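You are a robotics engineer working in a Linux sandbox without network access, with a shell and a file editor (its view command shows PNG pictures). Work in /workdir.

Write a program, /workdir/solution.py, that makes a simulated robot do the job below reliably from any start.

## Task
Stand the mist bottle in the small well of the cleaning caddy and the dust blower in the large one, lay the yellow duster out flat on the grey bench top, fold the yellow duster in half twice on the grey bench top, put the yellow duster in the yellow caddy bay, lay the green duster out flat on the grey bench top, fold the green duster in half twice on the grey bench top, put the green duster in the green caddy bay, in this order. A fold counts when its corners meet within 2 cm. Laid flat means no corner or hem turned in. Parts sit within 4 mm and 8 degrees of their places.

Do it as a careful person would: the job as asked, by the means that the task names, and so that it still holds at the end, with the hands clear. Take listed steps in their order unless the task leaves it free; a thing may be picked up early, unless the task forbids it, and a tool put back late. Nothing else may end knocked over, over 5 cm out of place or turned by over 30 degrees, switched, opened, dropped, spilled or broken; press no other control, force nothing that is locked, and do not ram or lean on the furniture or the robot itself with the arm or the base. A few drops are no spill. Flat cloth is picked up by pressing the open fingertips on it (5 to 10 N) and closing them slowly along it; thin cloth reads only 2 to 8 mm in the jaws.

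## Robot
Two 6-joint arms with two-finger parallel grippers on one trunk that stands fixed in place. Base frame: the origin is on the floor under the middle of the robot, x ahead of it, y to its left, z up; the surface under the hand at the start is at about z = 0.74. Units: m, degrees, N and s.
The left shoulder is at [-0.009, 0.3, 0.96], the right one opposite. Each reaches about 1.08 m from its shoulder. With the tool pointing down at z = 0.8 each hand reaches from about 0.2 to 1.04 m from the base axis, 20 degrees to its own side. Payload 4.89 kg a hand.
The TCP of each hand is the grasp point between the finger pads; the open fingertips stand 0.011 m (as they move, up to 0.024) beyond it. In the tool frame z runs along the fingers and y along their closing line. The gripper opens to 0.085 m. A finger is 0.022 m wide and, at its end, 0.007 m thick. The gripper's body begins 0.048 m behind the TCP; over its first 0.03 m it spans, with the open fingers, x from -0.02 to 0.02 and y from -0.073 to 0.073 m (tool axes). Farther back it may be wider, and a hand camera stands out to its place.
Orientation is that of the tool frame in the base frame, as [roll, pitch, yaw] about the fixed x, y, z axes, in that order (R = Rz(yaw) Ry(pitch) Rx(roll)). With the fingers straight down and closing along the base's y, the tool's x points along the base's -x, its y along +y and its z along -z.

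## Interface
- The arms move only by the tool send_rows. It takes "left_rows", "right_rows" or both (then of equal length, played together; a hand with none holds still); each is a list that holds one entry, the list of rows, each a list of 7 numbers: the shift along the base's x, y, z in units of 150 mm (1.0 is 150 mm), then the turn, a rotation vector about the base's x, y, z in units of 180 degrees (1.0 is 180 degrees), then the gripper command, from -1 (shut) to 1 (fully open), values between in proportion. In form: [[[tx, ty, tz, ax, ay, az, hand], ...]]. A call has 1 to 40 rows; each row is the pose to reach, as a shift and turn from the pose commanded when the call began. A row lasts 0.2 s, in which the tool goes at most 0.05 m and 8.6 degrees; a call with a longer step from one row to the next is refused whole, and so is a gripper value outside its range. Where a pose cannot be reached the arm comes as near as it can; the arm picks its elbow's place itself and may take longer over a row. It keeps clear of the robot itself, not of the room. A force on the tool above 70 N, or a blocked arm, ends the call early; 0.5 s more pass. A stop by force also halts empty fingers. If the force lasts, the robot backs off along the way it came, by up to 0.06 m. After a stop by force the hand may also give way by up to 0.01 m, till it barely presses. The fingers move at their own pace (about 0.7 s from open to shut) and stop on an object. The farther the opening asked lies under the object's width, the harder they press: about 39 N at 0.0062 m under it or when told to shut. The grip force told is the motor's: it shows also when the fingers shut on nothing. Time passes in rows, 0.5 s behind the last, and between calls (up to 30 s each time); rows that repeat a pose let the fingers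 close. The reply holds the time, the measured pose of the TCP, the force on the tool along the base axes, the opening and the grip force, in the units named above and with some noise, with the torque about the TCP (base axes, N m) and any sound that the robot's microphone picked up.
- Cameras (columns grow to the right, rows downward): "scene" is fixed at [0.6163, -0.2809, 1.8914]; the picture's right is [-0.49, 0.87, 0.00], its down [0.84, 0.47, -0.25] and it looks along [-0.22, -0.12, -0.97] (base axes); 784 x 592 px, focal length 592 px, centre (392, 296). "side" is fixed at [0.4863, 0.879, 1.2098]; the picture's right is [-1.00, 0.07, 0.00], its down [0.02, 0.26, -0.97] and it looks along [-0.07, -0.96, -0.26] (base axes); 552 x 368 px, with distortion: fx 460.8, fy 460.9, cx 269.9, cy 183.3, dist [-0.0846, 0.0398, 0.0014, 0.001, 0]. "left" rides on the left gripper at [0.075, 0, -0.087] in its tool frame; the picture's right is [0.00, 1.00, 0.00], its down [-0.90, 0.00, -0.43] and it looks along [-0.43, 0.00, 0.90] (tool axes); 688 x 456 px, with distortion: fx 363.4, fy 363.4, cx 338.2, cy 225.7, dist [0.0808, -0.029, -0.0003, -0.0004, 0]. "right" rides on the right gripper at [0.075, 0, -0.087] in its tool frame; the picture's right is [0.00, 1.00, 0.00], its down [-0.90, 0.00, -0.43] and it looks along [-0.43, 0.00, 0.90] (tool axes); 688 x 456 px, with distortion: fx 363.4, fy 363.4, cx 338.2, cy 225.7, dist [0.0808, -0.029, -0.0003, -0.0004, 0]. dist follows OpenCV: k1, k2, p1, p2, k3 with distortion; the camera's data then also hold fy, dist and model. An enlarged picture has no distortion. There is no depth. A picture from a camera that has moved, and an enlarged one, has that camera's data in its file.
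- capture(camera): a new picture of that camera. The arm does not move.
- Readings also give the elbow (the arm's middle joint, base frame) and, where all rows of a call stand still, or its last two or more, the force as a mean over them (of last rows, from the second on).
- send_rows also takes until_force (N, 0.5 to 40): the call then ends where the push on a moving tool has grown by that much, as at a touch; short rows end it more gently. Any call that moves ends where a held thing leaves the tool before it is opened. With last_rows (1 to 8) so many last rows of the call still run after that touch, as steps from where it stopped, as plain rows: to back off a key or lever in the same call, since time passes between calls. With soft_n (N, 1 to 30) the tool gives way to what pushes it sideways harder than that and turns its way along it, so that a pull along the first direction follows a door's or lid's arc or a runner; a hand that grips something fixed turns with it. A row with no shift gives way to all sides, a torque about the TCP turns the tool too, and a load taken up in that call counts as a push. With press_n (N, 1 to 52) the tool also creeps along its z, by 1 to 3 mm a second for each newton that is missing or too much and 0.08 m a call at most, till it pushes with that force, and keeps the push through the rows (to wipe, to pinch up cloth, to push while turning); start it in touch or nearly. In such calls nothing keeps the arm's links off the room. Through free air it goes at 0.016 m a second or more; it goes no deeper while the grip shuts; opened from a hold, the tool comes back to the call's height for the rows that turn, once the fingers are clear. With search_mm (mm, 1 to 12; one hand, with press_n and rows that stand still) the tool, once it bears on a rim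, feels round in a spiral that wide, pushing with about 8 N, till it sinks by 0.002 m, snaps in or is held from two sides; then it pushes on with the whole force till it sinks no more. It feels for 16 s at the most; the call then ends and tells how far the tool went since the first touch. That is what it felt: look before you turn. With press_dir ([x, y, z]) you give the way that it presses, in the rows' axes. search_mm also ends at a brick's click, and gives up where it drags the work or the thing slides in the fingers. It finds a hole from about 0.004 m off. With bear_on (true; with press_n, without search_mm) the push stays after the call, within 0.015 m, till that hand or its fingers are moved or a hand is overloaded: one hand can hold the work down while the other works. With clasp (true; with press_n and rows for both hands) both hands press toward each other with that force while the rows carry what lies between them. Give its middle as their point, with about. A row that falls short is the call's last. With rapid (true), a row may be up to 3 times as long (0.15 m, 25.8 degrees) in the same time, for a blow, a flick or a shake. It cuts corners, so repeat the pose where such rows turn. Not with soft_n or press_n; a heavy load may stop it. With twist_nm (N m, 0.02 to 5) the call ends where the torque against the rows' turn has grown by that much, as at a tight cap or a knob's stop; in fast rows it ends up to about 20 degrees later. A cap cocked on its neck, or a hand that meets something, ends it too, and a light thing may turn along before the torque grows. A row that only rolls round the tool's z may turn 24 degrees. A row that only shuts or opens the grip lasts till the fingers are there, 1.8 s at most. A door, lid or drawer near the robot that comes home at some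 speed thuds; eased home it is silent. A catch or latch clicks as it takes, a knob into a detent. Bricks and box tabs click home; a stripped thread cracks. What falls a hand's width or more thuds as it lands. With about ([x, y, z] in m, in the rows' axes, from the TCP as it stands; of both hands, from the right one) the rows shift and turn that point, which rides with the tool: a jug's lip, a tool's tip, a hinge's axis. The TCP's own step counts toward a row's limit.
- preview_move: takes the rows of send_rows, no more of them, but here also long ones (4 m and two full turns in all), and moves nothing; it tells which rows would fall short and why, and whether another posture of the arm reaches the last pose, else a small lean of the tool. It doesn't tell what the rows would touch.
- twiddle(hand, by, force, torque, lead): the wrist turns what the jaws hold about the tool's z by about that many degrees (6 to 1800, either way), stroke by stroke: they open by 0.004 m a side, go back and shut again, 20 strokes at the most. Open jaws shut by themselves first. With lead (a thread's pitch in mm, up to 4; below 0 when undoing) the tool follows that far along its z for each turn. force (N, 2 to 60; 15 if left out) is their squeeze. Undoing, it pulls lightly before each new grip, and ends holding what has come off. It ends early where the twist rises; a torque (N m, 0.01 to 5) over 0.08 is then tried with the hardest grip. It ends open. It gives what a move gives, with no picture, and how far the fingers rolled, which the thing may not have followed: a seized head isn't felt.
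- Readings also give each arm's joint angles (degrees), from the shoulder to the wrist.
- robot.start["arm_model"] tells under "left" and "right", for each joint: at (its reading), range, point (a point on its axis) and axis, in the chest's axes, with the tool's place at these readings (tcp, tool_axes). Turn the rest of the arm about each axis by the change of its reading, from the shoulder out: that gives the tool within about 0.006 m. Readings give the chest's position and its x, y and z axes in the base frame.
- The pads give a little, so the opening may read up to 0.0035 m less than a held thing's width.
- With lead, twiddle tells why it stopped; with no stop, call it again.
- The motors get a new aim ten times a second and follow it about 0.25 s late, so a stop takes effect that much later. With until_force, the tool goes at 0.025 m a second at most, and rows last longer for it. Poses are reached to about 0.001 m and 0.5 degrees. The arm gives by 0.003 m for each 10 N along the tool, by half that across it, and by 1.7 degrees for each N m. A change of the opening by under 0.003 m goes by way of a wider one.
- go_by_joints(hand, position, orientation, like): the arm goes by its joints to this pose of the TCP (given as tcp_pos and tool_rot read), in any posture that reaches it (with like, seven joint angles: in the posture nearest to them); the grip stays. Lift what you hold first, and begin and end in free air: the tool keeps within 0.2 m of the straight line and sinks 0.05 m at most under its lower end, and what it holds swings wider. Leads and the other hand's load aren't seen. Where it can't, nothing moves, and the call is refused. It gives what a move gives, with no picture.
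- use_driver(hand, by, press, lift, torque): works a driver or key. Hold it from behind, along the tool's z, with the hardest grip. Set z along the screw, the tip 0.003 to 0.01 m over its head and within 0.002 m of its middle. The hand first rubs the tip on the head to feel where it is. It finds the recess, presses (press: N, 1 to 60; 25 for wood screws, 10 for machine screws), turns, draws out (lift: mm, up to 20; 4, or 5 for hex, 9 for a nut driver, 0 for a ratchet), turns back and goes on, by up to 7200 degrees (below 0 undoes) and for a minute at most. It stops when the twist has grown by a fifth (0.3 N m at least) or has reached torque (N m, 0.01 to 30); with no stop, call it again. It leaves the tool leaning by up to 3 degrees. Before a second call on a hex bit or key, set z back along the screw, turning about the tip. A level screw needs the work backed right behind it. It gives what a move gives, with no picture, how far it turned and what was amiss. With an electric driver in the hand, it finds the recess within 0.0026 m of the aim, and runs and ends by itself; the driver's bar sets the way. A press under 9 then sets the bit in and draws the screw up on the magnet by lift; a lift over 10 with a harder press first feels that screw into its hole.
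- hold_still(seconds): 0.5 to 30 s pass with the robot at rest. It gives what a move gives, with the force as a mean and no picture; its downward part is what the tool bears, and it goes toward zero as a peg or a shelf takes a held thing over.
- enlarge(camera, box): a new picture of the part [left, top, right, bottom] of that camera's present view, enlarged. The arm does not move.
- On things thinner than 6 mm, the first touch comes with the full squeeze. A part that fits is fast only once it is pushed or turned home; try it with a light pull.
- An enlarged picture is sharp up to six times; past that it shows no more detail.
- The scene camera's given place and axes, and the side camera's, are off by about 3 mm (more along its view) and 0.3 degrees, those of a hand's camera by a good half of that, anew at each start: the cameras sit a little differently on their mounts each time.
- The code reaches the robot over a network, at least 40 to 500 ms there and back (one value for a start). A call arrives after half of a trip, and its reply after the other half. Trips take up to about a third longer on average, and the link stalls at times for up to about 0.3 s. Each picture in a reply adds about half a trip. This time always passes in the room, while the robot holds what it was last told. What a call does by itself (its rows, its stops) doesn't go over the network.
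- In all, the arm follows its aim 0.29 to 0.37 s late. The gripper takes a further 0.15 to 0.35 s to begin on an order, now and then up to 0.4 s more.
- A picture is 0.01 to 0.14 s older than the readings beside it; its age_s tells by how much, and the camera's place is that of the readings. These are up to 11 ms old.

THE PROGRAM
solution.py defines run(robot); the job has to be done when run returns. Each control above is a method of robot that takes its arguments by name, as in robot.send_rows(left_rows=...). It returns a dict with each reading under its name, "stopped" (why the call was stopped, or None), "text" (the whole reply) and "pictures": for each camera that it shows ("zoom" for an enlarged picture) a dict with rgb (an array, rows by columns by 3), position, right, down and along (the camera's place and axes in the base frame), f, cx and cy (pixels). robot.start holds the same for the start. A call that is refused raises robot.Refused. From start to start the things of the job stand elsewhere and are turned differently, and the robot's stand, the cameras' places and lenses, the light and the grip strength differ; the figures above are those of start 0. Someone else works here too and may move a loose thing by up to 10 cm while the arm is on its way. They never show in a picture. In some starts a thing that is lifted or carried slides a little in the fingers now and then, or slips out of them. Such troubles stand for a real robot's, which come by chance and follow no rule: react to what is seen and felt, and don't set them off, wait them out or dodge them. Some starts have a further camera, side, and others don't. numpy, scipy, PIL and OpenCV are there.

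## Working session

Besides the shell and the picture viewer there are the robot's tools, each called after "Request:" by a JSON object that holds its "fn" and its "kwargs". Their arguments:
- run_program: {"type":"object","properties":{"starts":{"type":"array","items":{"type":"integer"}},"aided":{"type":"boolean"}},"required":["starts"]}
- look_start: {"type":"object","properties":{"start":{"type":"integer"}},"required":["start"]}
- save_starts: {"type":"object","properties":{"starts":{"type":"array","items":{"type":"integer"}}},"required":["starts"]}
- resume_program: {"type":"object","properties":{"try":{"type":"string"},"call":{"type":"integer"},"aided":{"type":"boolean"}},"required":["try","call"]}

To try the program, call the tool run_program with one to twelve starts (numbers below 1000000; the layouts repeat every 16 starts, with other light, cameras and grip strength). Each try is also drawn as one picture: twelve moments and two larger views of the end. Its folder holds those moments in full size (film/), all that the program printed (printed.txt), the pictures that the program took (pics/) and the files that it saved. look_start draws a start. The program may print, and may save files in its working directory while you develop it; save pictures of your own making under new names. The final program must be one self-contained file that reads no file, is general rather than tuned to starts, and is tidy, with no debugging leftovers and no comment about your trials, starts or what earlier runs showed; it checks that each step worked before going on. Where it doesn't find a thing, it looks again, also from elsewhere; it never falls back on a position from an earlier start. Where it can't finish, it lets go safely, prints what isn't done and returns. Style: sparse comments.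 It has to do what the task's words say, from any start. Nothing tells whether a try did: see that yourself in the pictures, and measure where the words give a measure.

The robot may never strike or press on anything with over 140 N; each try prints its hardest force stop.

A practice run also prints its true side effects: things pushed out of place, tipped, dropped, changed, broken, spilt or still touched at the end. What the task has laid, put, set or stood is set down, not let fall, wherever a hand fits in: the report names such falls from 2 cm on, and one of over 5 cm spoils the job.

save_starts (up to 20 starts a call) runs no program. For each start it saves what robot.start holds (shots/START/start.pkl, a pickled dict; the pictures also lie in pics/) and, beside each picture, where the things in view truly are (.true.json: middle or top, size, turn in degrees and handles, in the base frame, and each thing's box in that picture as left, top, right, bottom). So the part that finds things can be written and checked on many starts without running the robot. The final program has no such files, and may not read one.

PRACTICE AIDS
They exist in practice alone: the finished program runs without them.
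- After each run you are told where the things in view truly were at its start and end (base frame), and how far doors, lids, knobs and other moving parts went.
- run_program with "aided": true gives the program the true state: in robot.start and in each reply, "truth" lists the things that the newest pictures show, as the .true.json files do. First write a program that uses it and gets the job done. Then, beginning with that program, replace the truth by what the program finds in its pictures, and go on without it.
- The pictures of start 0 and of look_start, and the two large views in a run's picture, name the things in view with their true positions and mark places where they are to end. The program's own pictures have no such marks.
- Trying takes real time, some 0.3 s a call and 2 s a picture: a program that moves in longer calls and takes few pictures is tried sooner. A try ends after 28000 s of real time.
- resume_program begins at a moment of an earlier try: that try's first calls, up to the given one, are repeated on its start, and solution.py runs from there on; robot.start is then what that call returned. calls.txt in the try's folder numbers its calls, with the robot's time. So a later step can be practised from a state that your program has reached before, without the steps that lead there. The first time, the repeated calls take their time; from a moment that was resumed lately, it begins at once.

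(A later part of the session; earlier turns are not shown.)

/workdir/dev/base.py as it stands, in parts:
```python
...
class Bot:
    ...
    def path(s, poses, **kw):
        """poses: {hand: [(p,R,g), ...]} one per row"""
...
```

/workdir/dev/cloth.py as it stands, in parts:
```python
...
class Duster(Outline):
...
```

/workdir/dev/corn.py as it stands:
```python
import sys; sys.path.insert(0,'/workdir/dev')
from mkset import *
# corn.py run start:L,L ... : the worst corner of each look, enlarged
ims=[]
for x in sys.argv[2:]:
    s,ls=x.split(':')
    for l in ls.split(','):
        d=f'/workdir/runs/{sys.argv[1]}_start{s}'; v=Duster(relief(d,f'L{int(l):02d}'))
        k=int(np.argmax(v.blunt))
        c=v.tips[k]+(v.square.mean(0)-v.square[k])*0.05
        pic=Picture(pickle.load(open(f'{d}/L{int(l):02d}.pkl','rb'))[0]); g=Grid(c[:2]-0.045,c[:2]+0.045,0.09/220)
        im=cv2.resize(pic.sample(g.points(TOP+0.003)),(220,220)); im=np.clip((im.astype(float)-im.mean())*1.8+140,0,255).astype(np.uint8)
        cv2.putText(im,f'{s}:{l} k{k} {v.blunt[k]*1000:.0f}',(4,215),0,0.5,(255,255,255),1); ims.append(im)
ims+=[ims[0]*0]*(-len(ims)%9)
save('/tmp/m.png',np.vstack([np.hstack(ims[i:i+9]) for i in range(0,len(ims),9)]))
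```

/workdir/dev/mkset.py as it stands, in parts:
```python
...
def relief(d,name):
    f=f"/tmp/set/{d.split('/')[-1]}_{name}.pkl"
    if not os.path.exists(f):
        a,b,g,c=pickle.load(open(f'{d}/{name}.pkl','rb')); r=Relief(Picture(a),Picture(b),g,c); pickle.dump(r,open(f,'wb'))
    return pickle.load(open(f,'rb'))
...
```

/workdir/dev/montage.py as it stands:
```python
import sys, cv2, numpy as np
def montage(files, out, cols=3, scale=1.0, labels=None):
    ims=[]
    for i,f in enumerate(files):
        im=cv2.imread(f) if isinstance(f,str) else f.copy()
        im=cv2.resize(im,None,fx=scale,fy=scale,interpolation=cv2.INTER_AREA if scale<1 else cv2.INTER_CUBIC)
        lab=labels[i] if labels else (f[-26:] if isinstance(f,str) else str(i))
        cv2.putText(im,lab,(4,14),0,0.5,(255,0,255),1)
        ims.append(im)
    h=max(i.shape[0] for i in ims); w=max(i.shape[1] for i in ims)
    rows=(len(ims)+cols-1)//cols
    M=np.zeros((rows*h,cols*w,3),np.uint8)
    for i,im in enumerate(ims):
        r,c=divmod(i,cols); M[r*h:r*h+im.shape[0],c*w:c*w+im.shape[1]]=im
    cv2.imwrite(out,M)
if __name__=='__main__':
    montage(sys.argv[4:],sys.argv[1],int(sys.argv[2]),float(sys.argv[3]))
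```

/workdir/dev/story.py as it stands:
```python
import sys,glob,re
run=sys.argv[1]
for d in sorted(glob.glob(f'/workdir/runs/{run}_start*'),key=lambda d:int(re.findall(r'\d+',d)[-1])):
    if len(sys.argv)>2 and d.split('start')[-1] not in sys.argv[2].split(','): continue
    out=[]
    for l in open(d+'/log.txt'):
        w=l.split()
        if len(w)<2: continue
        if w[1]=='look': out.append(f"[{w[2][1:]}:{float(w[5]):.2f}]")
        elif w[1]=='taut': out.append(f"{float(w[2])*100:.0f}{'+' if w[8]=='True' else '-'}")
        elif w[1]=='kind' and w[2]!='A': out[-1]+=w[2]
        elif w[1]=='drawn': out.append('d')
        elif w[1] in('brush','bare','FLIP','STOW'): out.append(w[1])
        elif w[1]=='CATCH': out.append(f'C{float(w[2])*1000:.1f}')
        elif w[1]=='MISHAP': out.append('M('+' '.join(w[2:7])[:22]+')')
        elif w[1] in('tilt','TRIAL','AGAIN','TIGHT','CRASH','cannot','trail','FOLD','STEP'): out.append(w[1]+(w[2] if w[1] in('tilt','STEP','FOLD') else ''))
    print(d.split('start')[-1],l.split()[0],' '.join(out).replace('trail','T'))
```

Request:
{"fn": "run_program", "kwargs": {"starts": [112,114,115,116,124,125,126,128,130,131,140,141], "aided": true}}

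```text
start 112: the program ran to its end; ended at 802 s after 306 calls; force stops 0; side effects: cloth yellow is still touched; picture: runs/019_start112/film.png
truly, at the start (base frame, m): mist bottle middle [0.444, -0.123, 0.8], turned -54.0 degrees; dust blower middle [0.593, -0.365, 0.799], turned -172.0 degrees; yellow duster middle [0.555, -0.772, 0.765]; grey bench top top [0.648, -0.227, 0.74], turned -90.0 degrees; yellow caddy bay top [0.585, -0.192, 0.744], turned -90.0 degrees; green duster middle [0.712, -0.797, 0.762]; green caddy bay top [0.392, -0.192, 0.744], turned -90.0 degrees; cleaning caddy middle [0.488, -0.155, 0.753], turned -90.0 degrees; cloth tub middle [0.644, -0.78, 0.765], turned -99.0 degrees; teal t-shirt middle [0.607, 0.325, 0.774]
truly, at the end (base frame, m): mist bottle middle [0.444, -0.123, 0.8], turned -54.0 degrees; dust blower middle [0.593, -0.365, 0.799], turned -172.0 degrees; yellow duster middle [0.779, -0.016, 0.75]; grey bench top top [0.648, -0.227, 0.74], turned -90.0 degrees; yellow caddy bay top [0.585, -0.192, 0.744], turned -90.0 degrees; green duster middle [0.712, -0.797, 0.761]; green caddy bay top [0.392, -0.192, 0.744], turned -90.0 degrees; cleaning caddy middle [0.488, -0.155, 0.753], turned -90.0 degrees; teal t-shirt middle [0.607, 0.325, 0.774]; wash basket middle [0.51, 0.332, 0.775], turned -90.0 degrees; teal t-shirt middle [0.413, 0.34, 0.774]

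start 114: the program ran to its end; ended at 1007 s after 462 calls; force stops 0; side effects: none; picture: runs/019_start114/film.png
truly, at the start (base frame, m): mist bottle middle [0.577, -0.19, 0.8], turned 116.0 degrees; dust blower middle [0.449, 0.076, 0.799], turned 167.0 degrees; yellow duster middle [0.668, -0.475, 0.765]; grey bench top top [0.598, -0.177, 0.74], turned -90.0 degrees; yellow caddy bay top [0.535, -0.142, 0.744], turned -90.0 degrees; green duster middle [0.513, -0.439, 0.762]; green caddy bay top [0.342, -0.142, 0.744], turned -90.0 degrees; cleaning caddy middle [0.438, -0.105, 0.753], turned -90.0 degrees; cloth tub middle [0.58, -0.46, 0.765], turned 77.0 degrees
truly, at the end (base frame, m): mist bottle middle [0.598, -0.19, 0.8], turned 112.0 degrees; dust blower middle [0.449, 0.076, 0.799], turned 167.0 degrees; yellow duster middle [0.338, -0.14, 0.755]; grey bench top top [0.598, -0.177, 0.74], turned -90.0 degrees; yellow caddy bay top [0.559, -0.139, 0.744], turned -94.0 degrees; green duster middle [0.513, -0.439, 0.761]; green caddy bay top [0.366, -0.127, 0.744], turned -94.0 degrees; cleaning caddy middle [0.465, -0.096, 0.753], turned -94.0 degrees; cloth tub middle [0.58, -0.46, 0.765], turned 77.0 degrees; teal t-shirt middle [0.361, 0.391, 0.774]; wash basket middle [0.458, 0.385, 0.775], turned -90.0 degrees

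start 115: the program ran to its end; ended at 936 s after 477 calls; force stops 0; side effects: none; picture: runs/019_start115/film.png
truly, at the start (base frame, m): mist bottle middle [0.415, 0.122, 0.758], turned -88.0 degrees; dust blower middle [0.696, -0.403, 0.799], turned -126.0 degrees; yellow duster middle [0.513, -0.762, 0.765]; grey bench top top [0.648, -0.277, 0.74], turned -90.0 degrees; yellow caddy bay top [0.585, -0.242, 0.744], turned -90.0 degrees; green duster middle [0.67, -0.733, 0.762]; green caddy bay top [0.392, -0.242, 0.744], turned -90.0 degrees; cleaning caddy middle [0.488, -0.205, 0.753], turned -90.0 degrees; cloth tub middle [0.599, -0.74, 0.765], turned -80.0 degrees
truly, at the end (base frame, m): mist bottle middle [0.415, 0.122, 0.758], turned -88.0 degrees; dust blower middle [0.696, -0.403, 0.799], turned -126.0 degrees; yellow duster middle [0.589, -0.242, 0.756]; grey bench top top [0.648, -0.277, 0.74], turned -90.0 degrees; yellow caddy bay top [0.585, -0.242, 0.744], turned -90.0 degrees; green duster middle [0.669, -0.734, 0.761]; green caddy bay top [0.392, -0.242, 0.744], turned -90.0 degrees; cleaning caddy middle [0.488, -0.205, 0.753], turned -90.0 degrees; cloth tub middle [0.599, -0.74, 0.765], turned -80.0 degrees; teal t-shirt middle [0.607, 0.275, 0.774]; wash basket middle [0.509, 0.283, 0.775], turned -90.0 degrees

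start 116: the program ran to its end; ended at 1032 s after 484 calls; force stops 0; side effects: none; picture: runs/019_start116/film.png
truly, at the start (base frame, m): mist bottle middle [0.456, -0.312, 0.796], turned -171.0 degrees; dust blower middle [0.534, -0.043, 0.811], turned 86.0 degrees; yellow duster middle [0.534, -0.71, 0.765]; grey bench top top [0.648, -0.227, 0.74], turned -90.0 degrees; yellow caddy bay top [0.585, -0.192, 0.744], turned -90.0 degrees; green duster middle [0.689, -0.746, 0.762]; green caddy bay top [0.392, -0.192, 0.744], turned -90.0 degrees; cleaning caddy middle [0.488, -0.155, 0.753], turned -90.0 degrees; cloth tub middle [0.622, -0.724, 0.765], turned -103.0 degrees
truly, at the end (base frame, m): mist bottle middle [0.456, -0.312, 0.796], turned -171.0 degrees; dust blower middle [0.534, -0.043, 0.811], turned 86.0 degrees; yellow duster middle [0.567, -0.197, 0.754]; grey bench top top [0.648, -0.227, 0.74], turned -90.0 degrees; yellow caddy bay top [0.585, -0.192, 0.744], turned -90.0 degrees; green duster middle [0.689, -0.746, 0.761]; green caddy bay top [0.392, -0.192, 0.744], turned -90.0 degrees; cleaning caddy middle [0.488, -0.155, 0.753], turned -90.0 degrees; cloth tub middle [0.622, -0.724, 0.765], turned -103.0 degrees; teal t-shirt middle [0.607, 0.325, 0.774]; wash basket middle [0.51, 0.332, 0.775], turned -90.0 degrees

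start 124: the program ran to its end; ended at 343 s after 152 calls; force stops 0; side effects: none; picture: runs/019_start124/film.png
truly, at the start (base frame, m): mist bottle middle [0.425, 0.108, 0.766], turned -68.0 degrees; dust blower middle [0.509, 0.191, 0.799], turned 46.0 degrees; yellow duster middle [0.595, -0.363, 0.765]; grey bench top top [0.598, -0.077, 0.74], turned -90.0 degrees; yellow caddy bay top [0.534, -0.042, 0.744], turned -90.0 degrees; green duster middle [0.438, -0.389, 0.762]; green caddy bay top [0.341, -0.042, 0.744], turned -90.0 degrees; cleaning caddy middle [0.438, -0.005, 0.753], turned -90.0 degrees; cloth tub middle [0.508, -0.383, 0.765], turned 99.0 degrees
truly, at the end (base frame, m): mist bottle middle [0.425, 0.108, 0.766], turned -68.0 degrees; dust blower middle [0.509, 0.191, 0.799], turned 46.0 degrees; yellow duster middle [0.733, 0.001, 0.746]; grey bench top top [0.598, -0.077, 0.74], turned -90.0 degrees; yellow caddy bay top [0.534, -0.042, 0.744], turned -90.0 degrees; green duster middle [0.439, -0.389, 0.761]; green caddy bay top [0.341, -0.042, 0.744], turned -90.0 degrees; cloth tub middle [0.509, -0.383, 0.765], turned 99.0 degrees; teal t-shirt middle [0.557, 0.474, 0.774]; cleaning caddy middle [0.438, -0.005, 0.753], turned -90.0 degrees; wash basket middle [0.46, 0.482, 0.775], turned -90.0 degrees
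crash, see log

start 125: the program ran to its end; ended at 805 s after 385 calls; force stops 0; side effects: cloth yellow is still touched; picture: runs/019_start125/film.png
truly, at the start (base frame, m): mist bottle middle [0.449, -0.048, 0.796], turned 102.0 degrees; dust blower middle [0.649, -0.386, 0.799], turned -50.0 degrees; yellow duster middle [0.649, -0.582, 0.765]; grey bench top top [0.648, -0.277, 0.74], turned -90.0 degrees; yellow caddy bay top [0.585, -0.242, 0.744], turned -90.0 degrees; green duster middle [0.493, -0.611, 0.762]; green caddy bay top [0.392, -0.242, 0.744], turned -90.0 degrees; cleaning caddy middle [0.488, -0.205, 0.753], turned -90.0 degrees; cloth tub middle [0.563, -0.604, 0.765], turned 101.0 degrees; teal t-shirt middle [0.607, 0.275, 0.774]; wash basket middle [0.51, 0.282, 0.775], turned -90.0 degrees; teal t-shirt middle [0.413, 0.29, 0.774]
truly, at the end (base frame, m): mist bottle middle [0.449, -0.048, 0.796], turned 102.0 degrees; dust blower middle [0.649, -0.386, 0.799], turned -50.0 degrees; yellow duster middle [0.843, 0.138, 0.751]; grey bench top top [0.648, -0.277, 0.74], turned -90.0 degrees; yellow caddy bay top [0.585, -0.242, 0.744], turned -90.0 degrees; green duster middle [0.493, -0.611, 0.761]; green caddy bay top [0.392, -0.242, 0.744], turned -90.0 degrees; teal t-shirt middle [0.607, 0.275, 0.774]

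start 126: the program ran to its end; ended at 840 s after 375 calls; force stops 0; side effects: cloth yellow is still touched; picture: runs/019_start126/film.png
truly, at the start (base frame, m): mist bottle middle [0.604, -0.214, 0.8], turned -43.0 degrees; dust blower middle [0.656, -0.367, 0.799], turned -107.0 degrees; yellow duster middle [0.396, -0.7, 0.765]; grey bench top top [0.648, -0.227, 0.74], turned -90.0 degrees; yellow caddy bay top [0.585, -0.192, 0.744], turned -90.0 degrees; green duster middle [0.555, -0.683, 0.762]; green caddy bay top [0.392, -0.192, 0.744], turned -90.0 degrees; cloth tub middle [0.484, -0.685, 0.765], turned -84.0 degrees; cleaning caddy middle [0.488, -0.155, 0.753], turned -90.0 degrees
truly, at the end (base frame, m): mist bottle middle [0.604, -0.214, 0.8], turned -43.0 degrees; dust blower middle [0.656, -0.367, 0.799], turned -107.0 degrees; yellow duster middle [0.857, 0.071, 0.754]; grey bench top top [0.648, -0.227, 0.74], turned -90.0 degrees; yellow caddy bay top [0.585, -0.192, 0.744], turned -90.0 degrees; green duster middle [0.553, -0.684, 0.761]; green caddy bay top [0.392, -0.192, 0.744], turned -90.0 degrees; teal t-shirt middle [0.606, 0.328, 0.773]; wash basket middle [0.508, 0.336, 0.775], turned -89.0 degrees; cloth tub middle [0.484, -0.685, 0.765], turned -84.0 degrees; cleaning caddy middle [0.488, -0.155, 0.753], turned -90.0 degrees

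start 128: the program ran to its end; ended at 803 s after 381 calls; force stops 0; side effects: none; picture: runs/019_start128/film.png
truly, at the start (base frame, m): mist bottle middle [0.444, -0.123, 0.8], turned -54.0 degrees; dust blower middle [0.593, -0.365, 0.799], turned -172.0 degrees; yellow duster middle [0.555, -0.772, 0.765]; grey bench top top [0.648, -0.227, 0.74], turned -90.0 degrees; yellow caddy bay top [0.585, -0.192, 0.744], turned -90.0 degrees; green duster middle [0.712, -0.797, 0.762]; green caddy bay top [0.392, -0.192, 0.744], turned -90.0 degrees; cleaning caddy middle [0.488, -0.155, 0.753], turned -90.0 degrees; teal t-shirt middle [0.607, 0.325, 0.774]
truly, at the end (base frame, m): mist bottle middle [0.444, -0.123, 0.8], turned -54.0 degrees; dust blower middle [0.593, -0.365, 0.799], turned -172.0 degrees; yellow duster middle [0.567, -0.193, 0.752]; grey bench top top [0.648, -0.227, 0.74], turned -90.0 degrees; yellow caddy bay top [0.585, -0.192, 0.744], turned -90.0 degrees; green duster middle [0.711, -0.797, 0.761]; green caddy bay top [0.392, -0.192, 0.744], turned -90.0 degrees; cleaning caddy middle [0.488, -0.155, 0.753], turned -90.0 degrees; cloth tub middle [0.644, -0.78, 0.765], turned -99.0 degrees; teal t-shirt middle [0.607, 0.325, 0.774]; wash basket middle [0.51, 0.332, 0.775], turned -90.0 degrees

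start 130: the program ran to its end; ended at 834 s after 363 calls; force stops 0; side effects: cloth yellow is still touched; picture: runs/019_start130/film.png
truly, at the start (base frame, m): mist bottle middle [0.577, -0.19, 0.8], turned 116.0 degrees; dust blower middle [0.449, 0.076, 0.799], turned 167.0 degrees; yellow duster middle [0.668, -0.475, 0.765]; grey bench top top [0.598, -0.177, 0.74], turned -90.0 degrees; yellow caddy bay top [0.535, -0.142, 0.744], turned -90.0 degrees; green duster middle [0.513, -0.439, 0.762]; green caddy bay top [0.342, -0.142, 0.744], turned -90.0 degrees; cleaning caddy middle [0.438, -0.105, 0.753], turned -90.0 degrees; cloth tub middle [0.58, -0.46, 0.765], turned 77.0 degrees
truly, at the end (base frame, m): mist bottle middle [0.573, -0.195, 0.8], turned 112.0 degrees; dust blower middle [0.449, 0.076, 0.799], turned 167.0 degrees; yellow duster middle [0.775, 0.047, 0.749]; grey bench top top [0.598, -0.177, 0.74], turned -90.0 degrees; yellow caddy bay top [0.534, -0.145, 0.744], turned -94.0 degrees; green duster middle [0.513, -0.439, 0.761]; green caddy bay top [0.341, -0.131, 0.744], turned -94.0 degrees; cloth tub middle [0.58, -0.46, 0.765], turned 77.0 degrees; teal t-shirt middle [0.557, 0.375, 0.774]; wash basket middle [0.46, 0.382, 0.775], turned -90.0 degrees; cleaning caddy middle [0.44, -0.101, 0.753], turned -94.0 degrees

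start 131: the program ran to its end; ended at 1117 s after 465 calls; force stops 1, the hardest at 70 N; side effects: cloth yellow is still touched; picture: runs/019_start131/film.png
truly, at the start (base frame, m): mist bottle middle [0.415, 0.121, 0.758], turned -88.0 degrees; dust blower middle [0.696, -0.403, 0.799], turned -126.0 degrees; yellow duster middle [0.513, -0.762, 0.765]; grey bench top top [0.648, -0.277, 0.74], turned -90.0 degrees; yellow caddy bay top [0.584, -0.242, 0.744], turned -90.0 degrees; green duster middle [0.669, -0.733, 0.762]; green caddy bay top [0.391, -0.242, 0.744], turned -90.0 degrees; cleaning caddy middle [0.488, -0.205, 0.753], turned -90.0 degrees; teal t-shirt middle [0.607, 0.274, 0.774]; wash basket middle [0.51, 0.282, 0.775], turned -90.0 degrees; cloth tub middle [0.599, -0.74, 0.765], turned -80.0 degrees; teal t-shirt middle [0.413, 0.29, 0.774]
truly, at the end (base frame, m): mist bottle middle [0.415, 0.121, 0.758], turned -88.0 degrees; dust blower middle [0.696, -0.403, 0.799], turned -126.0 degrees; yellow duster middle [0.914, -0.044, 0.755]; grey bench top top [0.648, -0.277, 0.74], turned -90.0 degrees; yellow caddy bay top [0.584, -0.242, 0.744], turned -90.0 degrees; green duster middle [0.669, -0.734, 0.761]; green caddy bay top [0.391, -0.242, 0.744], turned -90.0 degrees; teal t-shirt middle [0.598, 0.277, 0.774]; cleaning caddy middle [0.488, -0.205, 0.753], turned -90.0 degrees

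start 140: the program ran to its end; ended at 518 s after 230 calls; force stops 0; side effects: none; picture: runs/019_start140/film.png
truly, at the start (base frame, m): mist bottle middle [0.425, 0.108, 0.766], turned -68.0 degrees; dust blower middle [0.509, 0.191, 0.799], turned 46.0 degrees; yellow duster middle [0.595, -0.363, 0.765]; grey bench top top [0.598, -0.077, 0.74], turned -90.0 degrees; yellow caddy bay top [0.534, -0.042, 0.744], turned -90.0 degrees; green duster middle [0.438, -0.389, 0.762]; green caddy bay top [0.341, -0.042, 0.744], turned -90.0 degrees; cleaning caddy middle [0.438, -0.005, 0.753], turned -90.0 degrees; cloth tub middle [0.509, -0.383, 0.765], turned 99.0 degrees
truly, at the end (base frame, m): mist bottle middle [0.425, 0.108, 0.766], turned -67.0 degrees; dust blower middle [0.509, 0.191, 0.799], turned 46.0 degrees; yellow duster middle [0.734, -0.003, 0.748]; grey bench top top [0.598, -0.077, 0.74], turned -90.0 degrees; yellow caddy bay top [0.534, -0.042, 0.744], turned -90.0 degrees; green duster middle [0.439, -0.389, 0.761]; green caddy bay top [0.341, -0.042, 0.744], turned -90.0 degrees; cloth tub middle [0.509, -0.383, 0.765], turned 99.0 degrees; cleaning caddy middle [0.438, -0.005, 0.753], turned -90.0 degrees; teal t-shirt middle [0.557, 0.475, 0.774]; wash basket middle [0.46, 0.482, 0.775], turned -90.0 degrees
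crash, see log

start 141: the program ran to its end; ended at 884 s after 409 calls; force stops 0; side effects: none; picture: runs/019_start141/film.png
truly, at the start (base frame, m): mist bottle middle [0.449, -0.048, 0.796], turned 102.0 degrees; dust blower middle [0.649, -0.386, 0.799], turned -50.0 degrees; yellow duster middle [0.649, -0.582, 0.765]; grey bench top top [0.648, -0.277, 0.74], turned -90.0 degrees; yellow caddy bay top [0.585, -0.242, 0.744], turned -90.0 degrees; green duster middle [0.493, -0.611, 0.762]; green caddy bay top [0.392, -0.242, 0.744], turned -90.0 degrees; cloth tub middle [0.563, -0.604, 0.765], turned 101.0 degrees; cleaning caddy middle [0.488, -0.205, 0.753], turned -90.0 degrees; teal t-shirt middle [0.607, 0.275, 0.774]; wash basket middle [0.51, 0.282, 0.775], turned -90.0 degrees; teal t-shirt middle [0.413, 0.29, 0.774]; boot stick middle [0.35, -0.655, 0.593], turned -90.0 degrees; socket frame middle [0.416, -0.572, 0.579], turned -90.0 degrees; processor middle [0.42, -0.49, 0.582], turned -90.0 degrees; chipset heat sink middle [0.416, -0.655, 0.58], turned -90.0 degrees
truly, at the end (base frame, m): mist bottle middle [0.449, -0.048, 0.796], turned 102.0 degrees; dust blower middle [0.649, -0.386, 0.799], turned -50.0 degrees; yellow duster middle [0.569, -0.24, 0.751]; grey bench top top [0.648, -0.277, 0.74], turned -90.0 degrees; yellow caddy bay top [0.585, -0.242, 0.744], turned -90.0 degrees; green duster middle [0.493, -0.611, 0.761]; green caddy bay top [0.392, -0.242, 0.744], turned -90.0 degrees; cleaning caddy middle [0.488, -0.205, 0.753], turned -90.0 degrees; cloth tub middle [0.563, -0.604, 0.765], turned 101.0 degrees; teal t-shirt middle [0.595, 0.277, 0.773]; test frame middle [0.488, -0.295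, 0.624], turned -90.0 degrees; test parts board middle [0.488, -0.295, 0.568], turned -90.0 degrees; white memory module middle [0.523, -0.634, 0.584], turned -90.0 degrees
```

```bash
cd /workdir; python3 dev/story.py 019; grep -A12 CRASH runs/019_start124/log.txt | cut -c1-200
```

```text
112 [802|1913|c306] STEPyellow [01:0.20] T [02:0.18] 10+ [03:0.18] 17+ [04:0.21] T [05:0.25] 13+ [06:0.40] 21- [07:0.42] 19- [08:0.71] 19+ [09:0.95] d d [10:0.97] FOLD1 tilt20 [11:0.50] bare [12:0.50] tilt25 C1.8 [13:0.48] bare [14:0.48] tilt25 C3.0 [15:0.25] STOW [16:0.24] STEPyellow [17:0.23] T [18:0.37] 18+ [19:0.39] 19- [20:0.43] T [21:0.34] 19- [22:0.34] 15-
114 [1003|2109|c460] STEPyellow [01:0.20] M(the cloth is not in) [02:0.22] T [03:0.19] 14- [04:0.25] 20- [05:0.80] d d [06:0.97] d [07:0.96] FOLD1 tilt20 [08:0.50] bare [09:0.50] tilt25 C2.4 [10:0.47] bare [11:0.48] tilt25 C2.3 [12:0.48] bare [13:0.48] tilt25 C2.5 [14:0.32] STOW [15:0.29] STEPyellow [16:0.29] T [17:0.33] 16+ [18:0.38] 19- [19:0.55] 20+ [20:0.92] d d [21:0.94] cannot brush [22:0.86] brush [23:0.91] FLIP M(stopped in row 3 (left) [24:0.88] cannot d d [25:0.96] cannot brush [26:0.86] brush [27:0.91] d d [28:0.96] FLIP 21- [29:0.69] 18- [30:0.94] d d [31:0.96] FOLD2 tilt20 [32:0.49] bare [33:0.49] tilt25 C3.6 [34:0.26] STOW [35:0.23]
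115 [936|1985|c476] STEPyellow [01:0.20] T [02:0.23] 17- [03:0.31] 30+ [04:0.31] 18- [05:0.63] 17- [06:0.66] 19- [07:0.92] d d [08:0.94] d d [09:0.97] brush [10:0.90] brush [11:0.94] FLIP 20- [12:0.70] 20- [13:0.94] d d [14:0.95] brush [15:0.94] brush [16:0.93] FLIP 20- [17:0.72] 20- [18:0.95] brush [19:0.91] brush [20:0.92] FLIP 21- [21:0.70] 20- [22:0.96] brush [23:0.88] brush [24:0.89] FLIP 20- [25:0.71] 19- [26:0.93] d M(stopped in row 6 (left) M(stopped in row 2 (left) M(stopped in row 2 (left) M(stopped in row 2 (left) M(stopped in row 3 (left) M(stopped in row 3 (left) M(stopped in row 2 (left) M(stopped in row 3 (left) M(stopped in row 3 (left) [27:0.95] FOLD1 tilt20 [28:0.48] bare [29:0.47] tilt25 C2.1 [30:0.48] bare [31:0.49] tilt25 C2.4 [32:0.49] bare [33:0.48] tilt25 C2.0 [34:0.29] STOW [35:0.26]
116 [1028|2075|c482] STEPyellow [01:0.21] T [02:0.17] 32+ [03:0.27] 17- [04:0.29] 17- [05:0.70] 18- [06:0.85] d d [07:0.90] brush [08:0.84] brush [09:0.89] FLIP 21- [10:0.74] 21- [11:0.97] cannot cannot cannot d d [12:0.94] cannot cannot cannot d d [13:0.99] FLIP M(the cloth is not in) [14:0.93] d d [15:0.96] FOLD1 tilt20 [16:0.49] bare [17:0.50] tilt25 C2.5 [18:0.48] bare [19:0.49] tilt25 C2.3 [20:0.49] bare [21:0.49] tilt25 C2.3 [22:0.28] STOW [23:0.27] STEPyellow [24:0.27] T [25:0.58] 23+ [26:0.78] 21- [27:0.96] cannot brush [28:0.93] d d [29:0.98] FOLD2 tilt20 [30:0.49] bare [31:0.50] tilt25 C1.3 [32:0.50] bare [33:0.51] tilt25 C2.1 [34:0.50] bare [35:0.51] tilt25 C2.6 [36:0.27] STOW [37:0.27]
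[343|768|c152] CRASH Traceback (most recent call last):
  File "/workdir/dev/dbg.py", line 55, in run
    try: f(robot)
         ~^^^^^^^
  File "solution.py", line 42, in run
    w.stow(v,bays[0]); log('STOW',bays[0]); v=w.survey(colour,bays[0][:2]-0.13,bays[0][:2]+0.13); place=bays[0]; toward=way(45)
    ~~~~~~^^^^^^^^^^^
  File "/workdir/dev/cloth.py", line 652, in stow
    _, plan = next(self.plans([[Spot(v.halfway(k, 0.02), inner)]], opening, FELT + 0.006))
              ~~~~^^^^^^^^^^^^^^^^^^^^^^^^^^^^^^^^^^^^^^^^^^^^^^^^^^^^^^^^^^^^^^^^^^^^^^^^
StopIteration
Traceback (most recent call last):
  File "/workdir/dev/story.py", line 17, in <module>
    print(d.split('start')[-1],l.split()[0],' '.join(out).replace('trail','T'))
                               ~~~~~~~~~^^^
IndexError: list index out of range
```

```bash
cd /workdir; sed -i "s/    if len(w)<2: continue/    if len(w)<2 or l[0]!='[': continue\n        last=w[0]/; s/l.split()\[0\],' '/last,' '/" dev/story.py; python3 dev/story.py 019 124,125,126,128,130,131,140,141
```

```text
124 [343|768|c152] STEPyellow [01:0.20] T [02:0.23] 6- [03:0.46] 21- [04:0.92] d d [05:0.99] FOLD1 tilt20 [06:0.52] bare [07:0.52] tilt15 C2.3 [08:0.51] bare [09:0.51] tilt15 C2.5 [10:0.50] bare [11:0.50] tilt15 C3.1 [12:0.26] CRASH
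125 [804|2000|c384] STEPyellow [01:0.19] T [02:0.24] 15- [03:0.34] 14- [04:0.45] 23- [05:0.93] d d [06:0.96] d [07:0.99] FOLD1 tilt20 [08:0.50] bare [09:0.50] tilt25 C3.6 [10:0.27] STOW [11:0.25] STEPyellow [12:0.26] T [13:0.24] 9- [14:0.24] 7+ [15:0.23] T [16:0.31] 5- TIGHT [17:0.22] 11+ [18:0.18] T [19:0.49] 19+ [20:0.43] 19+ [21:0.88] d d [22:0.93] brush [23:0.89] brush [24:0.92] FLIP 19- [25:0.73] 20- [26:0.95] brush [27:0.93] brush [28:0.93] FLIP 38-
126 [840|1909|c375] STEPyellow [01:0.20] T [02:0.36] 23- [03:0.51] 17+ [04:0.78] 21- [05:0.98] brush [06:0.90] brush [07:0.94] FLIP 21- [08:0.73] 19- [09:0.96] brush [10:0.85] cannot d d [11:0.93] brush [12:0.93] d [13:0.96] FOLD1 tilt20 [14:0.54] bare [15:0.54] tilt25 C1.8 [16:0.53] bare [17:0.53] tilt25 C2.9 [18:0.53] bare [19:0.53] tilt25 C2.2 [20:0.28] STOW [21:0.28] STEPyellow [22:0.28] T [23:0.36] 6+ [24:0.30] 5- [25:0.25] T [26:0.25] 8+ [27:0.37] 22- [28:0.35] M(the cloth is not in) [29:0.34] T
128 [799|1630|c379] STEPyellow [01:0.20] T [02:0.33] 21- [03:0.93] d [04:0.97] cannot brush [05:0.92] d [06:0.96] cannot cannot cannot d [07:0.97] FLIP 20- [08:0.67] M(the cloth is not in) [09:0.62] 18- [10:0.95] brush [11:0.94] brush [12:0.93] FLIP 19- [13:0.69] 20- [14:0.96] brush [15:0.94] brush [16:0.94] FLIP 20- [17:0.71] 20- [18:0.98] brush [19:0.94] brush [20:0.93] FLIP 20- [21:0.68] 20- [22:0.96] cannot brush [23:0.93] d [24:0.96] FOLD2 tilt20 [25:0.49] bare [26:0.49] tilt25 C2.1 [27:0.48] bare [28:0.48] tilt25 C2.9 [29:0.48] bare [30:0.48] tilt25 C2.9 [31:0.28] STOW [32:0.28]
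130 [834|1934|c363] STEPyellow [01:0.20] T [02:0.32] 15- [03:0.54] 21+ [04:0.95] d d [05:1.00] FOLD2 tilt20 [06:0.53] bare [07:0.52] tilt25 C4.0 [08:0.27] STOW [09:0.25] STEPyellow [10:0.25] T [11:0.21] 10+ [12:0.19] 6+ [13:0.19] T [14:0.24] 8- [15:0.23] 18+ [16:0.20] T [17:0.32] 13- [18:0.56] 15- [19:0.61] 19+ [20:0.94] d d [21:0.97] cannot brush [22:0.93] brush [23:0.93] FLIP 21- TIGHT [24:0.70] 20- [25:0.96] brush [26:0.90] brush [27:0.95] FLIP 21- M(the cloth is not in) T
131 [1116|2100|c465] STEPyellow [01:0.20] T [02:0.31] 27- [03:0.46] 21+ [04:0.93] d d [05:0.98] d [06:0.99] d [07:0.98] 21- [08:0.97] d [09:0.98] d [10:0.97] d [11:0.97] d [12:0.96] d [13:0.94] brush [14:0.92] brush [15:0.94] 19- [16:0.93] d d [17:0.97] d [18:0.98] d [19:0.99] d [20:0.98] d [21:0.98] FOLD2 tilt20 [22:0.50] bare [23:0.50] tilt25 C2.6 [24:0.49] bare [25:0.49] tilt25 C3.9 [26:0.27] STOW [27:0.24] STEPyellow [28:0.24] T [29:0.35] 19+ [30:0.43] 24- [31:0.87] d d [32:0.94] d d [33:1.00] FOLD0 tilt20 [34:0.51] tilt25 C1.9 [35:0.48] bare [36:0.48] tilt25 C2.9 [37:0.48] bare [38:0.48] tilt25 C3.9 M(stopped in row 3 (righ)
140 [517|1228|c230] STEPyellow [01:0.20] T [02:0.20] 25+ [03:0.32] 14+ [04:0.30] 14+ [05:0.73] M(the cloth is not in) [06:0.68] 19- [07:0.53] T [08:0.48] 17- [09:0.85] d d [10:0.89] d [11:1.00] FOLD2 tilt20 [12:0.52] bare [13:0.51] tilt15 C2.8 [14:0.49] bare [15:0.50] tilt15 C2.5 [16:0.47] bare [17:0.47] tilt15 C1.3 [18:0.26] CRASH
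141 [879|2025|c407] STEPyellow [01:0.20] T [02:0.23] 21+ [03:0.51] 14- [04:0.85] d [05:0.93] brush [06:0.89] brush [07:0.91] FLIP M(the cloth is not in) [08:0.86] d d [09:0.94] d [10:0.93] brush [11:0.89] d [12:0.89] d [13:0.89] d [14:0.89] 25- [15:0.99] FOLD2 tilt20 [16:0.49] bare [17:0.49] tilt25 C4.0 [18:0.25] STOW [19:0.26] STEPyellow [20:0.26] T [21:0.28] 16- [22:0.31] 20- [23:0.39] 22+ [24:0.42] 13- [25:0.70] 24- [26:0.70] 19+ [27:0.92] d d [28:0.99] FOLD0 tilt20 [29:0.48] tilt25 C4.0 [30:0.25] STOW [31:0.26]
```

```bash
cd /workdir/runs; ls 019_start114 | tr '\n' ' '; python3 ../dev/montage.py /tmp/m.png 4 0.55 019_start114/E{08,09,11,13}.png 019_start116/E{16,17,19,21}.png 019_start141/E{16,17,29}.png 019_start130/E07.png 019_start126/E{14,15,17,19}.png
```

```text
E08.pkl E08.png E09.pkl E09.png E11.pkl E11.png E13.pkl E13.png E32.pkl E32.png E33.pkl E33.png F14.pkl F14.png F34.pkl F34.png G15.pkl G15.png G35.pkl G35.png L01.pkl L01.png L02.pkl L02.png L03.pkl L03.png L04.pkl L04.png L05.pkl L05.png L06.pkl L06.png L07.pkl L07.png L08.pkl L08.png L09.pkl L09.png L10.pkl L10.png L11.pkl L11.png L12.pkl L12.png L13.pkl L13.png L14.pkl L14.png L15.pkl L15.png L16.pkl L16.png L17.pkl L17.png L18.pkl L18.png L19.pkl L19.png L20.pkl L20.png L21.pkl L21.png L22.pkl L22.png L23.pkl L23.png L24.pkl L24.png L25.pkl L25.png L26.pkl L26.png L27.pkl L27.png L28.pkl L28.png L29.pkl L29.png L30.pkl L30.png L31.pkl L31.png L32.pkl L32.png L33.pkl L33.png L34.pkl L34.png L35.pkl L35.png P01.png P02.png P03.png P04.png P05.png P06.png calls.txt film film.png log.txt pics printed.txt solution.py 
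```

View /tmp/m.png

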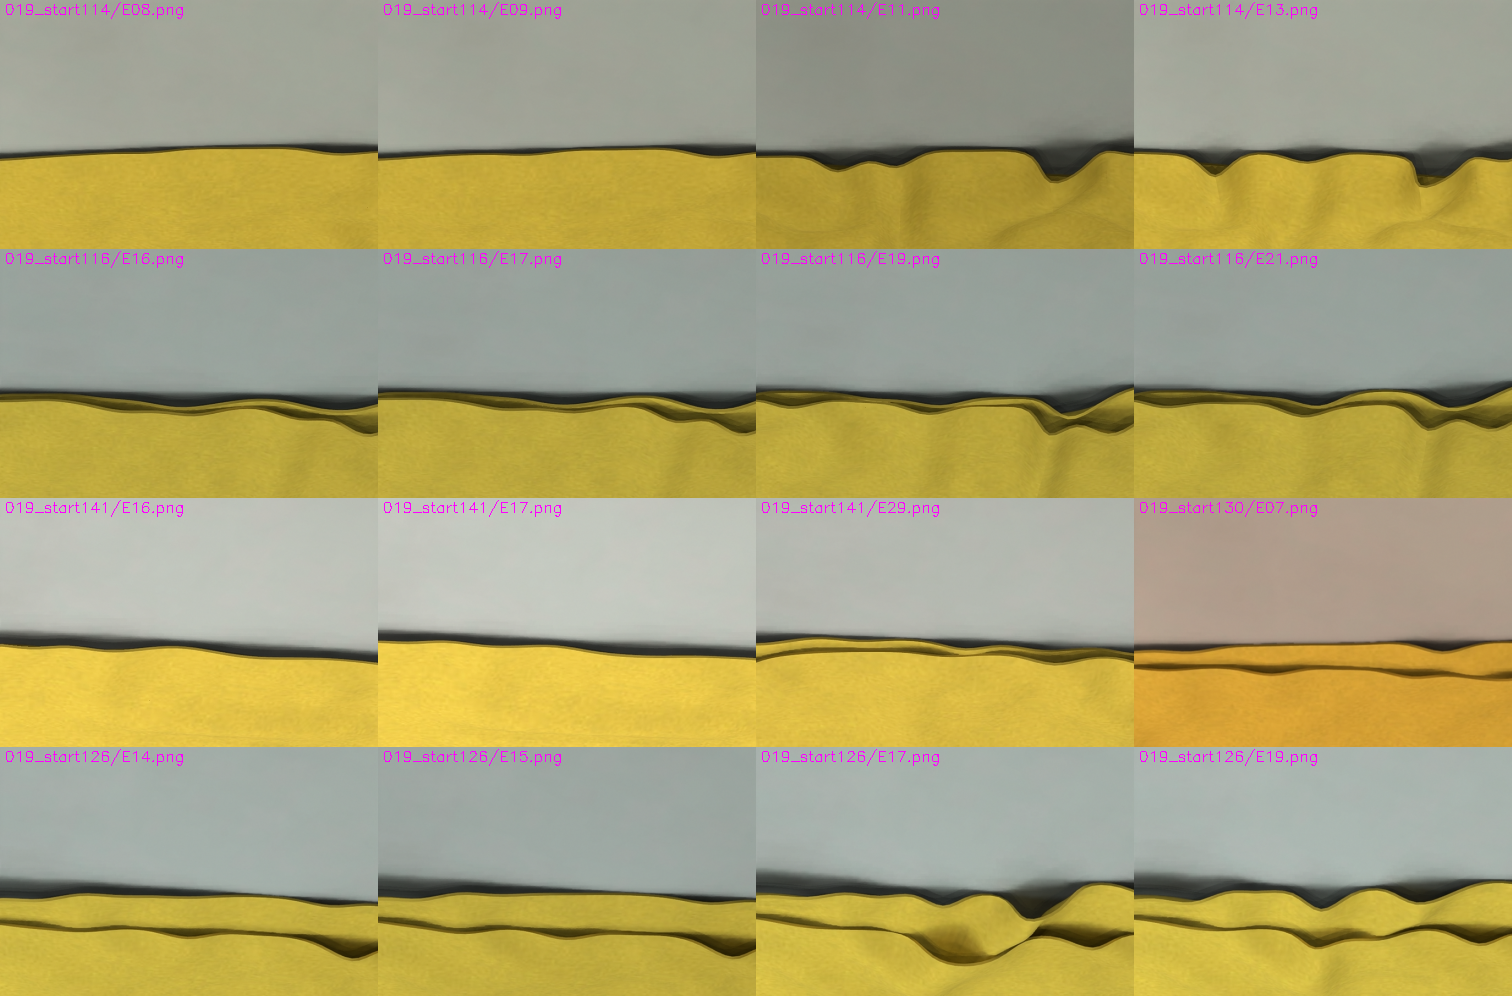

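```bash
cd /workdir/runs; python3 - <<'EOF'
import glob,re,sys
sys.path.insert(0,'../dev')
from montage import montage
fs=[];ls=[]
for d in sorted(glob.glob('019_start*')):
    c=None
    for l in open(d+'/log.txt'):
        w=l.split()
        if len(w)>2 and w[1]=='CATCH': c=float(w[2])*1000
        if len(w)>2 and w[1]=='look' and glob.glob(f'{d}/F{w[2][1:]}.png'): fs.append(f'{d}/F{w[2][1:]}.png'); ls.append(f'{d[9:]}:{w[2]} C{c:.1f}')
o=sorted(range(len(fs)),key=lambda i:ls[i].split('C')[1])
montage([fs[i] for i in o],'/tmp/m.png',4,0.55,[ls[i] for i in o])
EOF
```

```text
(no output)
```

View /tmp/m.png

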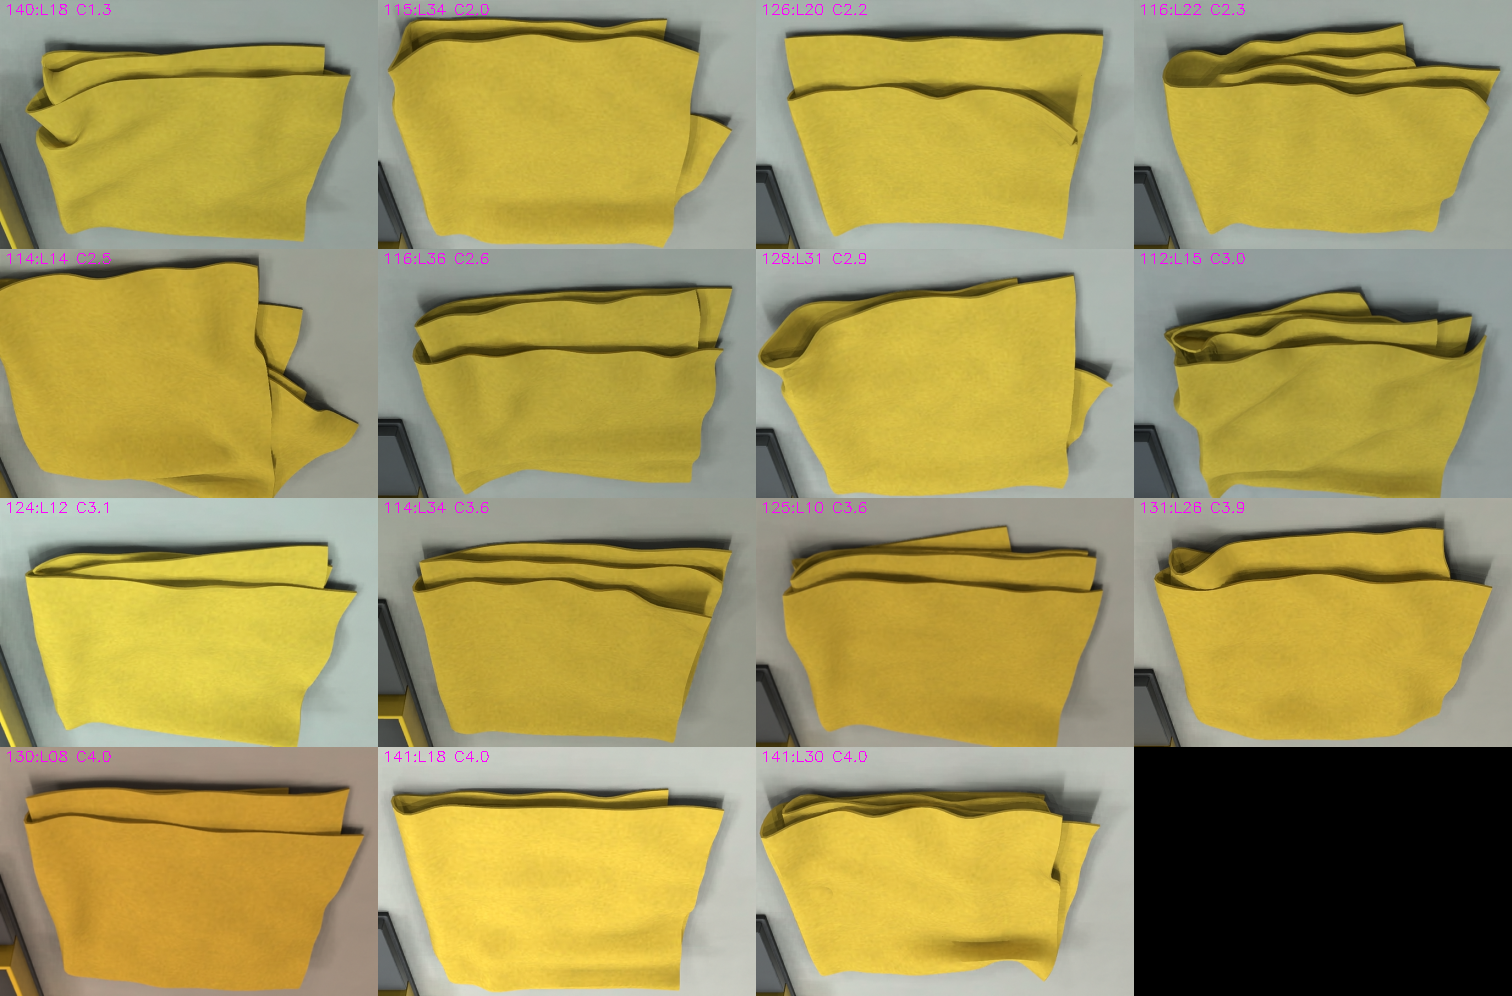

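```bash
cd /workdir; cat dev/mkset.py | head -20; python3 - <<'EOF'
import sys; sys.path.insert(0,'/workdir/dev')
from mkset import *
for s,a,b in ((114,8,9),(114,10,11),(116,16,17),(141,16,17),(126,14,15),(130,6,7),(124,6,7),(128,25,26)):
    d=f'/workdir/runs/019_start{s}'; v,u=[Duster(relief(d,f'L{l:02d}')) for l in (a,b)]
    print(s,a,(v.sides*1000).round(),'shift',((u.tips-v.tips)[:,:2]*1000).round().tolist())
EOF
grep -A3 -B3 " bare " runs/019_start114/log.txt | cut -c1-230 | head -24; for r in 005 006 007 008 009 010 011 012 013 014; do echo $r $(ls -d runs/${r}_* | wc -l) $(wc -l < $(ls -d runs/${r}_* | head -1)/solution.py); done
```

```text
import sys,glob,re,os; sys.path.insert(0,'/workdir/dev')
from cloth import *
os.makedirs('/tmp/set',exist_ok=True)
def relief(d,name):
    f=f"/tmp/set/{d.split('/')[-1]}_{name}.pkl"
    if not os.path.exists(f):
        a,b,g,c=pickle.load(open(f'{d}/{name}.pkl','rb')); r=Relief(Picture(a),Picture(b),g,c); pickle.dump(r,open(f,'wb'))
    return pickle.load(open(f,'rb'))
def actions(run):
    for d in sorted(glob.glob(f'/workdir/runs/{run}_start*')):
        cur=None
        for l in open(d+'/log.txt'):
            w=l.split()
            if len(w)<2: continue
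            if w[1]=='look':
                if cur and 'w' in cur and 'ij' in cur: yield dict(cur,after=float(w[5]))
                cur=dict(d=d,name=w[2],area=float(w[5]),best=None)
            elif w[1]=='option' and w[-1]!=cur['best'] and w[-1]!='None':
                cur['best']=w[-1]; cur['ij']=[np.array(eval(x)) for x in w[3:5]]
            elif w[1]=='taut': cur['w']=(float(w[9])*1000,float(w[10])*1000); cur['taut']=float(w[2])
114 8 [311. 146. 295. 138.] shift [[-2.0, -1.0], [1.0, -3.0], [0.0, -1.0], [-1.0, -4.0]]
114 10 [285. 141. 299. 138.] shift [[35.0, -16.0], [-2.0, 1.0], [2.0, -2.0], [1.0, -0.0]]
116 16 [294. 146. 290. 141.] shift [[-1.0, -3.0], [3.0, -7.0], [3.0, -8.0], [3.0, -4.0]]
141 16 [298. 147. 293. 134.] shift [[1.0, -0.0], [1.0, -2.0], [-0.0, -1.0], [3.0, 0.0]]
126 14 [284. 158. 297. 155.] shift [[-3.0, -1.0], [1.0, -3.0], [-2.0, 0.0], [1.0, -5.0]]
130 6 [315. 139. 301. 152.] shift [[-2.0, -4.0], [3.0, -4.0], [3.0, -6.0], [1.0, -4.0]]
124 6 [309. 144. 301. 146.] shift [[-2.0, -1.0], [6.0, 1.0], [1.0, -0.0], [-2.0, -2.0]]
128 25 [290. 141. 291. 142.] shift [[-1.0, 0.0], [1.0, -1.0], [1.0, -2.0], [3.0, -2.0]]
[213|594|c93] laid left [0.9365, -0.0233, 0.7734] [-170.8, 25.7, -154.6] F[-2.0, -0.5, -0.8] w=0.0019 ff=21.4
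[213|594|c93] laid right [0.696, -0.1168, 0.774] [159.9, 0.1, -160.9] F[1.6, 1.6, 0.0] w=0.0104 ff=20.9
[222|609|c99] look L08 right area 0.4966 sides [0.311,0.146,0.295,0.138] top 0.01954 wavy 0.01825 blunt [0.023,0.005,0.008,0.006] keen [69.,62.,55.,103.] corners (0.5561 0.4467 0.2666 0 0)
[235|627|c105] bare ([0.004,-0.01,0.]) left [0.7862, 0.034, 0.7665] [179.7, 0.1, -158.1] F[-0.5, 0.0, 2.5] w=0.0 ff=17.1
[242|636|c110] look L09 right area 0.4992 sides [0.308,0.147,0.297,0.139] top 0.01877 wavy 0.01785 blunt [0.022,0.005,0.011,0.009] keen [66.,56.,53.,94.] corners (0.5885 0.4998 0.2655 0 0)
[248|641|c112] tilt 25 0.2301 {right:(-69.67 -8) left:(-69.67 24)} (20 32 20 32)
[252|646|c114] pressed left [0.7796, 0.0515, 0.7662] [-179.9, 24.3, 110.2] F[-0.47, 0.28, 3.73] w=0.0411 ff=1.7
--
[264|675|c117] landed left [0.7796, 0.0505, 0.7678] [-179.9, 23.9, 110.0] F[-0.84, 0.57, 3.25] w=0.0024 ff=21.0
[271|688|c118] unpinched left [0.78, 0.0499, 0.766] [179.9, 24.1, 109.9] F[-0.3, 0.7, 5.2] w=0.04 ff=0.1
[277|696|c122] look L10 right area 0.473 sides [0.285,0.141,0.299,0.138] top 0.02358 wavy 0.02486 blunt [0.027,0.002,0.011,0.011] keen [78.,67.,60.,81.] corners (0.9664 0.9071 0.741 0.3729 0)
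[288|711|c127] bare ([0.004,-0.01,0.]) left [0.7953, 0.0401, 0.7658] [179.8, 0.0, -158.0] F[-0.4, 0.6, 5.4] w=0.0002 ff=16.7
[294|720|c132] look L11 right area 0.4796 sides [0.289,0.146,0.298,0.136] top 0.02186 wavy 0.02413 blunt [0.028,0.002,0.011,0.011] keen [58.,57.,54.,80.] corners (0.9614 0.961 0.8613 0.5323 0.03401)
[299|725|c134] tilt 25 0.2634 {right:(-73.01 -8) left:(-73.01 24)} (17 30 17 30)
[304|730|c136] pressed left [0.7882, 0.0589, 0.7659] [179.8, 24.2, 106.7] F[-0.01, 0.93, 4.7] w=0.0413 ff=1.1
--
[315|754|c139] landed left [0.7895, 0.0583, 0.7675] [-179.7, 24.1, 107.0] F[-0.25, 0.42, 2.92] w=0.0023 ff=20.9
[319|761|c140] unpinched left [0.7895, 0.057, 0.7658] [-179.9, 24.2, 106.8] F[-1.7, 0.1, 4.0] w=0.0408 ff=0.2
[324|768|c144] look L12 right area 0.479 sides [0.288,0.149,0.298,0.132] top 0.02074 wavy 0.02077 blunt [0.023,0.002,0.012,0.01] keen [53.,67.,59.,84.] corners (1 0.9743 0.9672 0.6784 0.2951)
[332|778|c147] bare ([0.004,-0.01,0.]) left [0.7933, 0.0359, 0.7664] [-179.8, 0.3, -161.4] F[0.0, 1.1, 3.9] w=0.0003 ff=15.7
[339|786|c152] look L13 right area 0.4803 sides [0.289,0.149,0.296,0.134] top 0.0198 wavy 0.02139 blunt [0.024,0.002,0.012,0.009] keen [54.,62.,62.,86.] corners (1 0.9593 0.9529 0.6386 0.2208)
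[344|791|c154] tilt 25 0.2711 {right:(-73.78 -8) left:(-73.78 24)} (16 30 16 30)
[351|799|c157] pressed left [0.7906, 0.0559, 0.7652] [179.3, 24.3, 105.5] F[-0.37, 1.29, 7.26] w=0.0416 ff=4.9
--
005 8 48
006 1 32
007 1 31
008 1 30
009 1 20
010 1 10
011 1 40
012 0
013 10 15
014 12 25ls: cannot access 'runs/012_*': No such file or directory
ls: cannot access 'runs/012_*': No such file or directory
bash: /solution.py: No such file or directory
```

```bash
cd /workdir; python3 dev/corn.py 019 115:9,10,11,13,14,15,16,18,19 128:4,6,7,10,11,12,14,18,19 126:5,6,7,9,10,11,12,13,13 125:22,23,24,26,27,28 114:21,22,23 141:5,6,7,8,9,10,11,14,15
```

```text
(no output)
```

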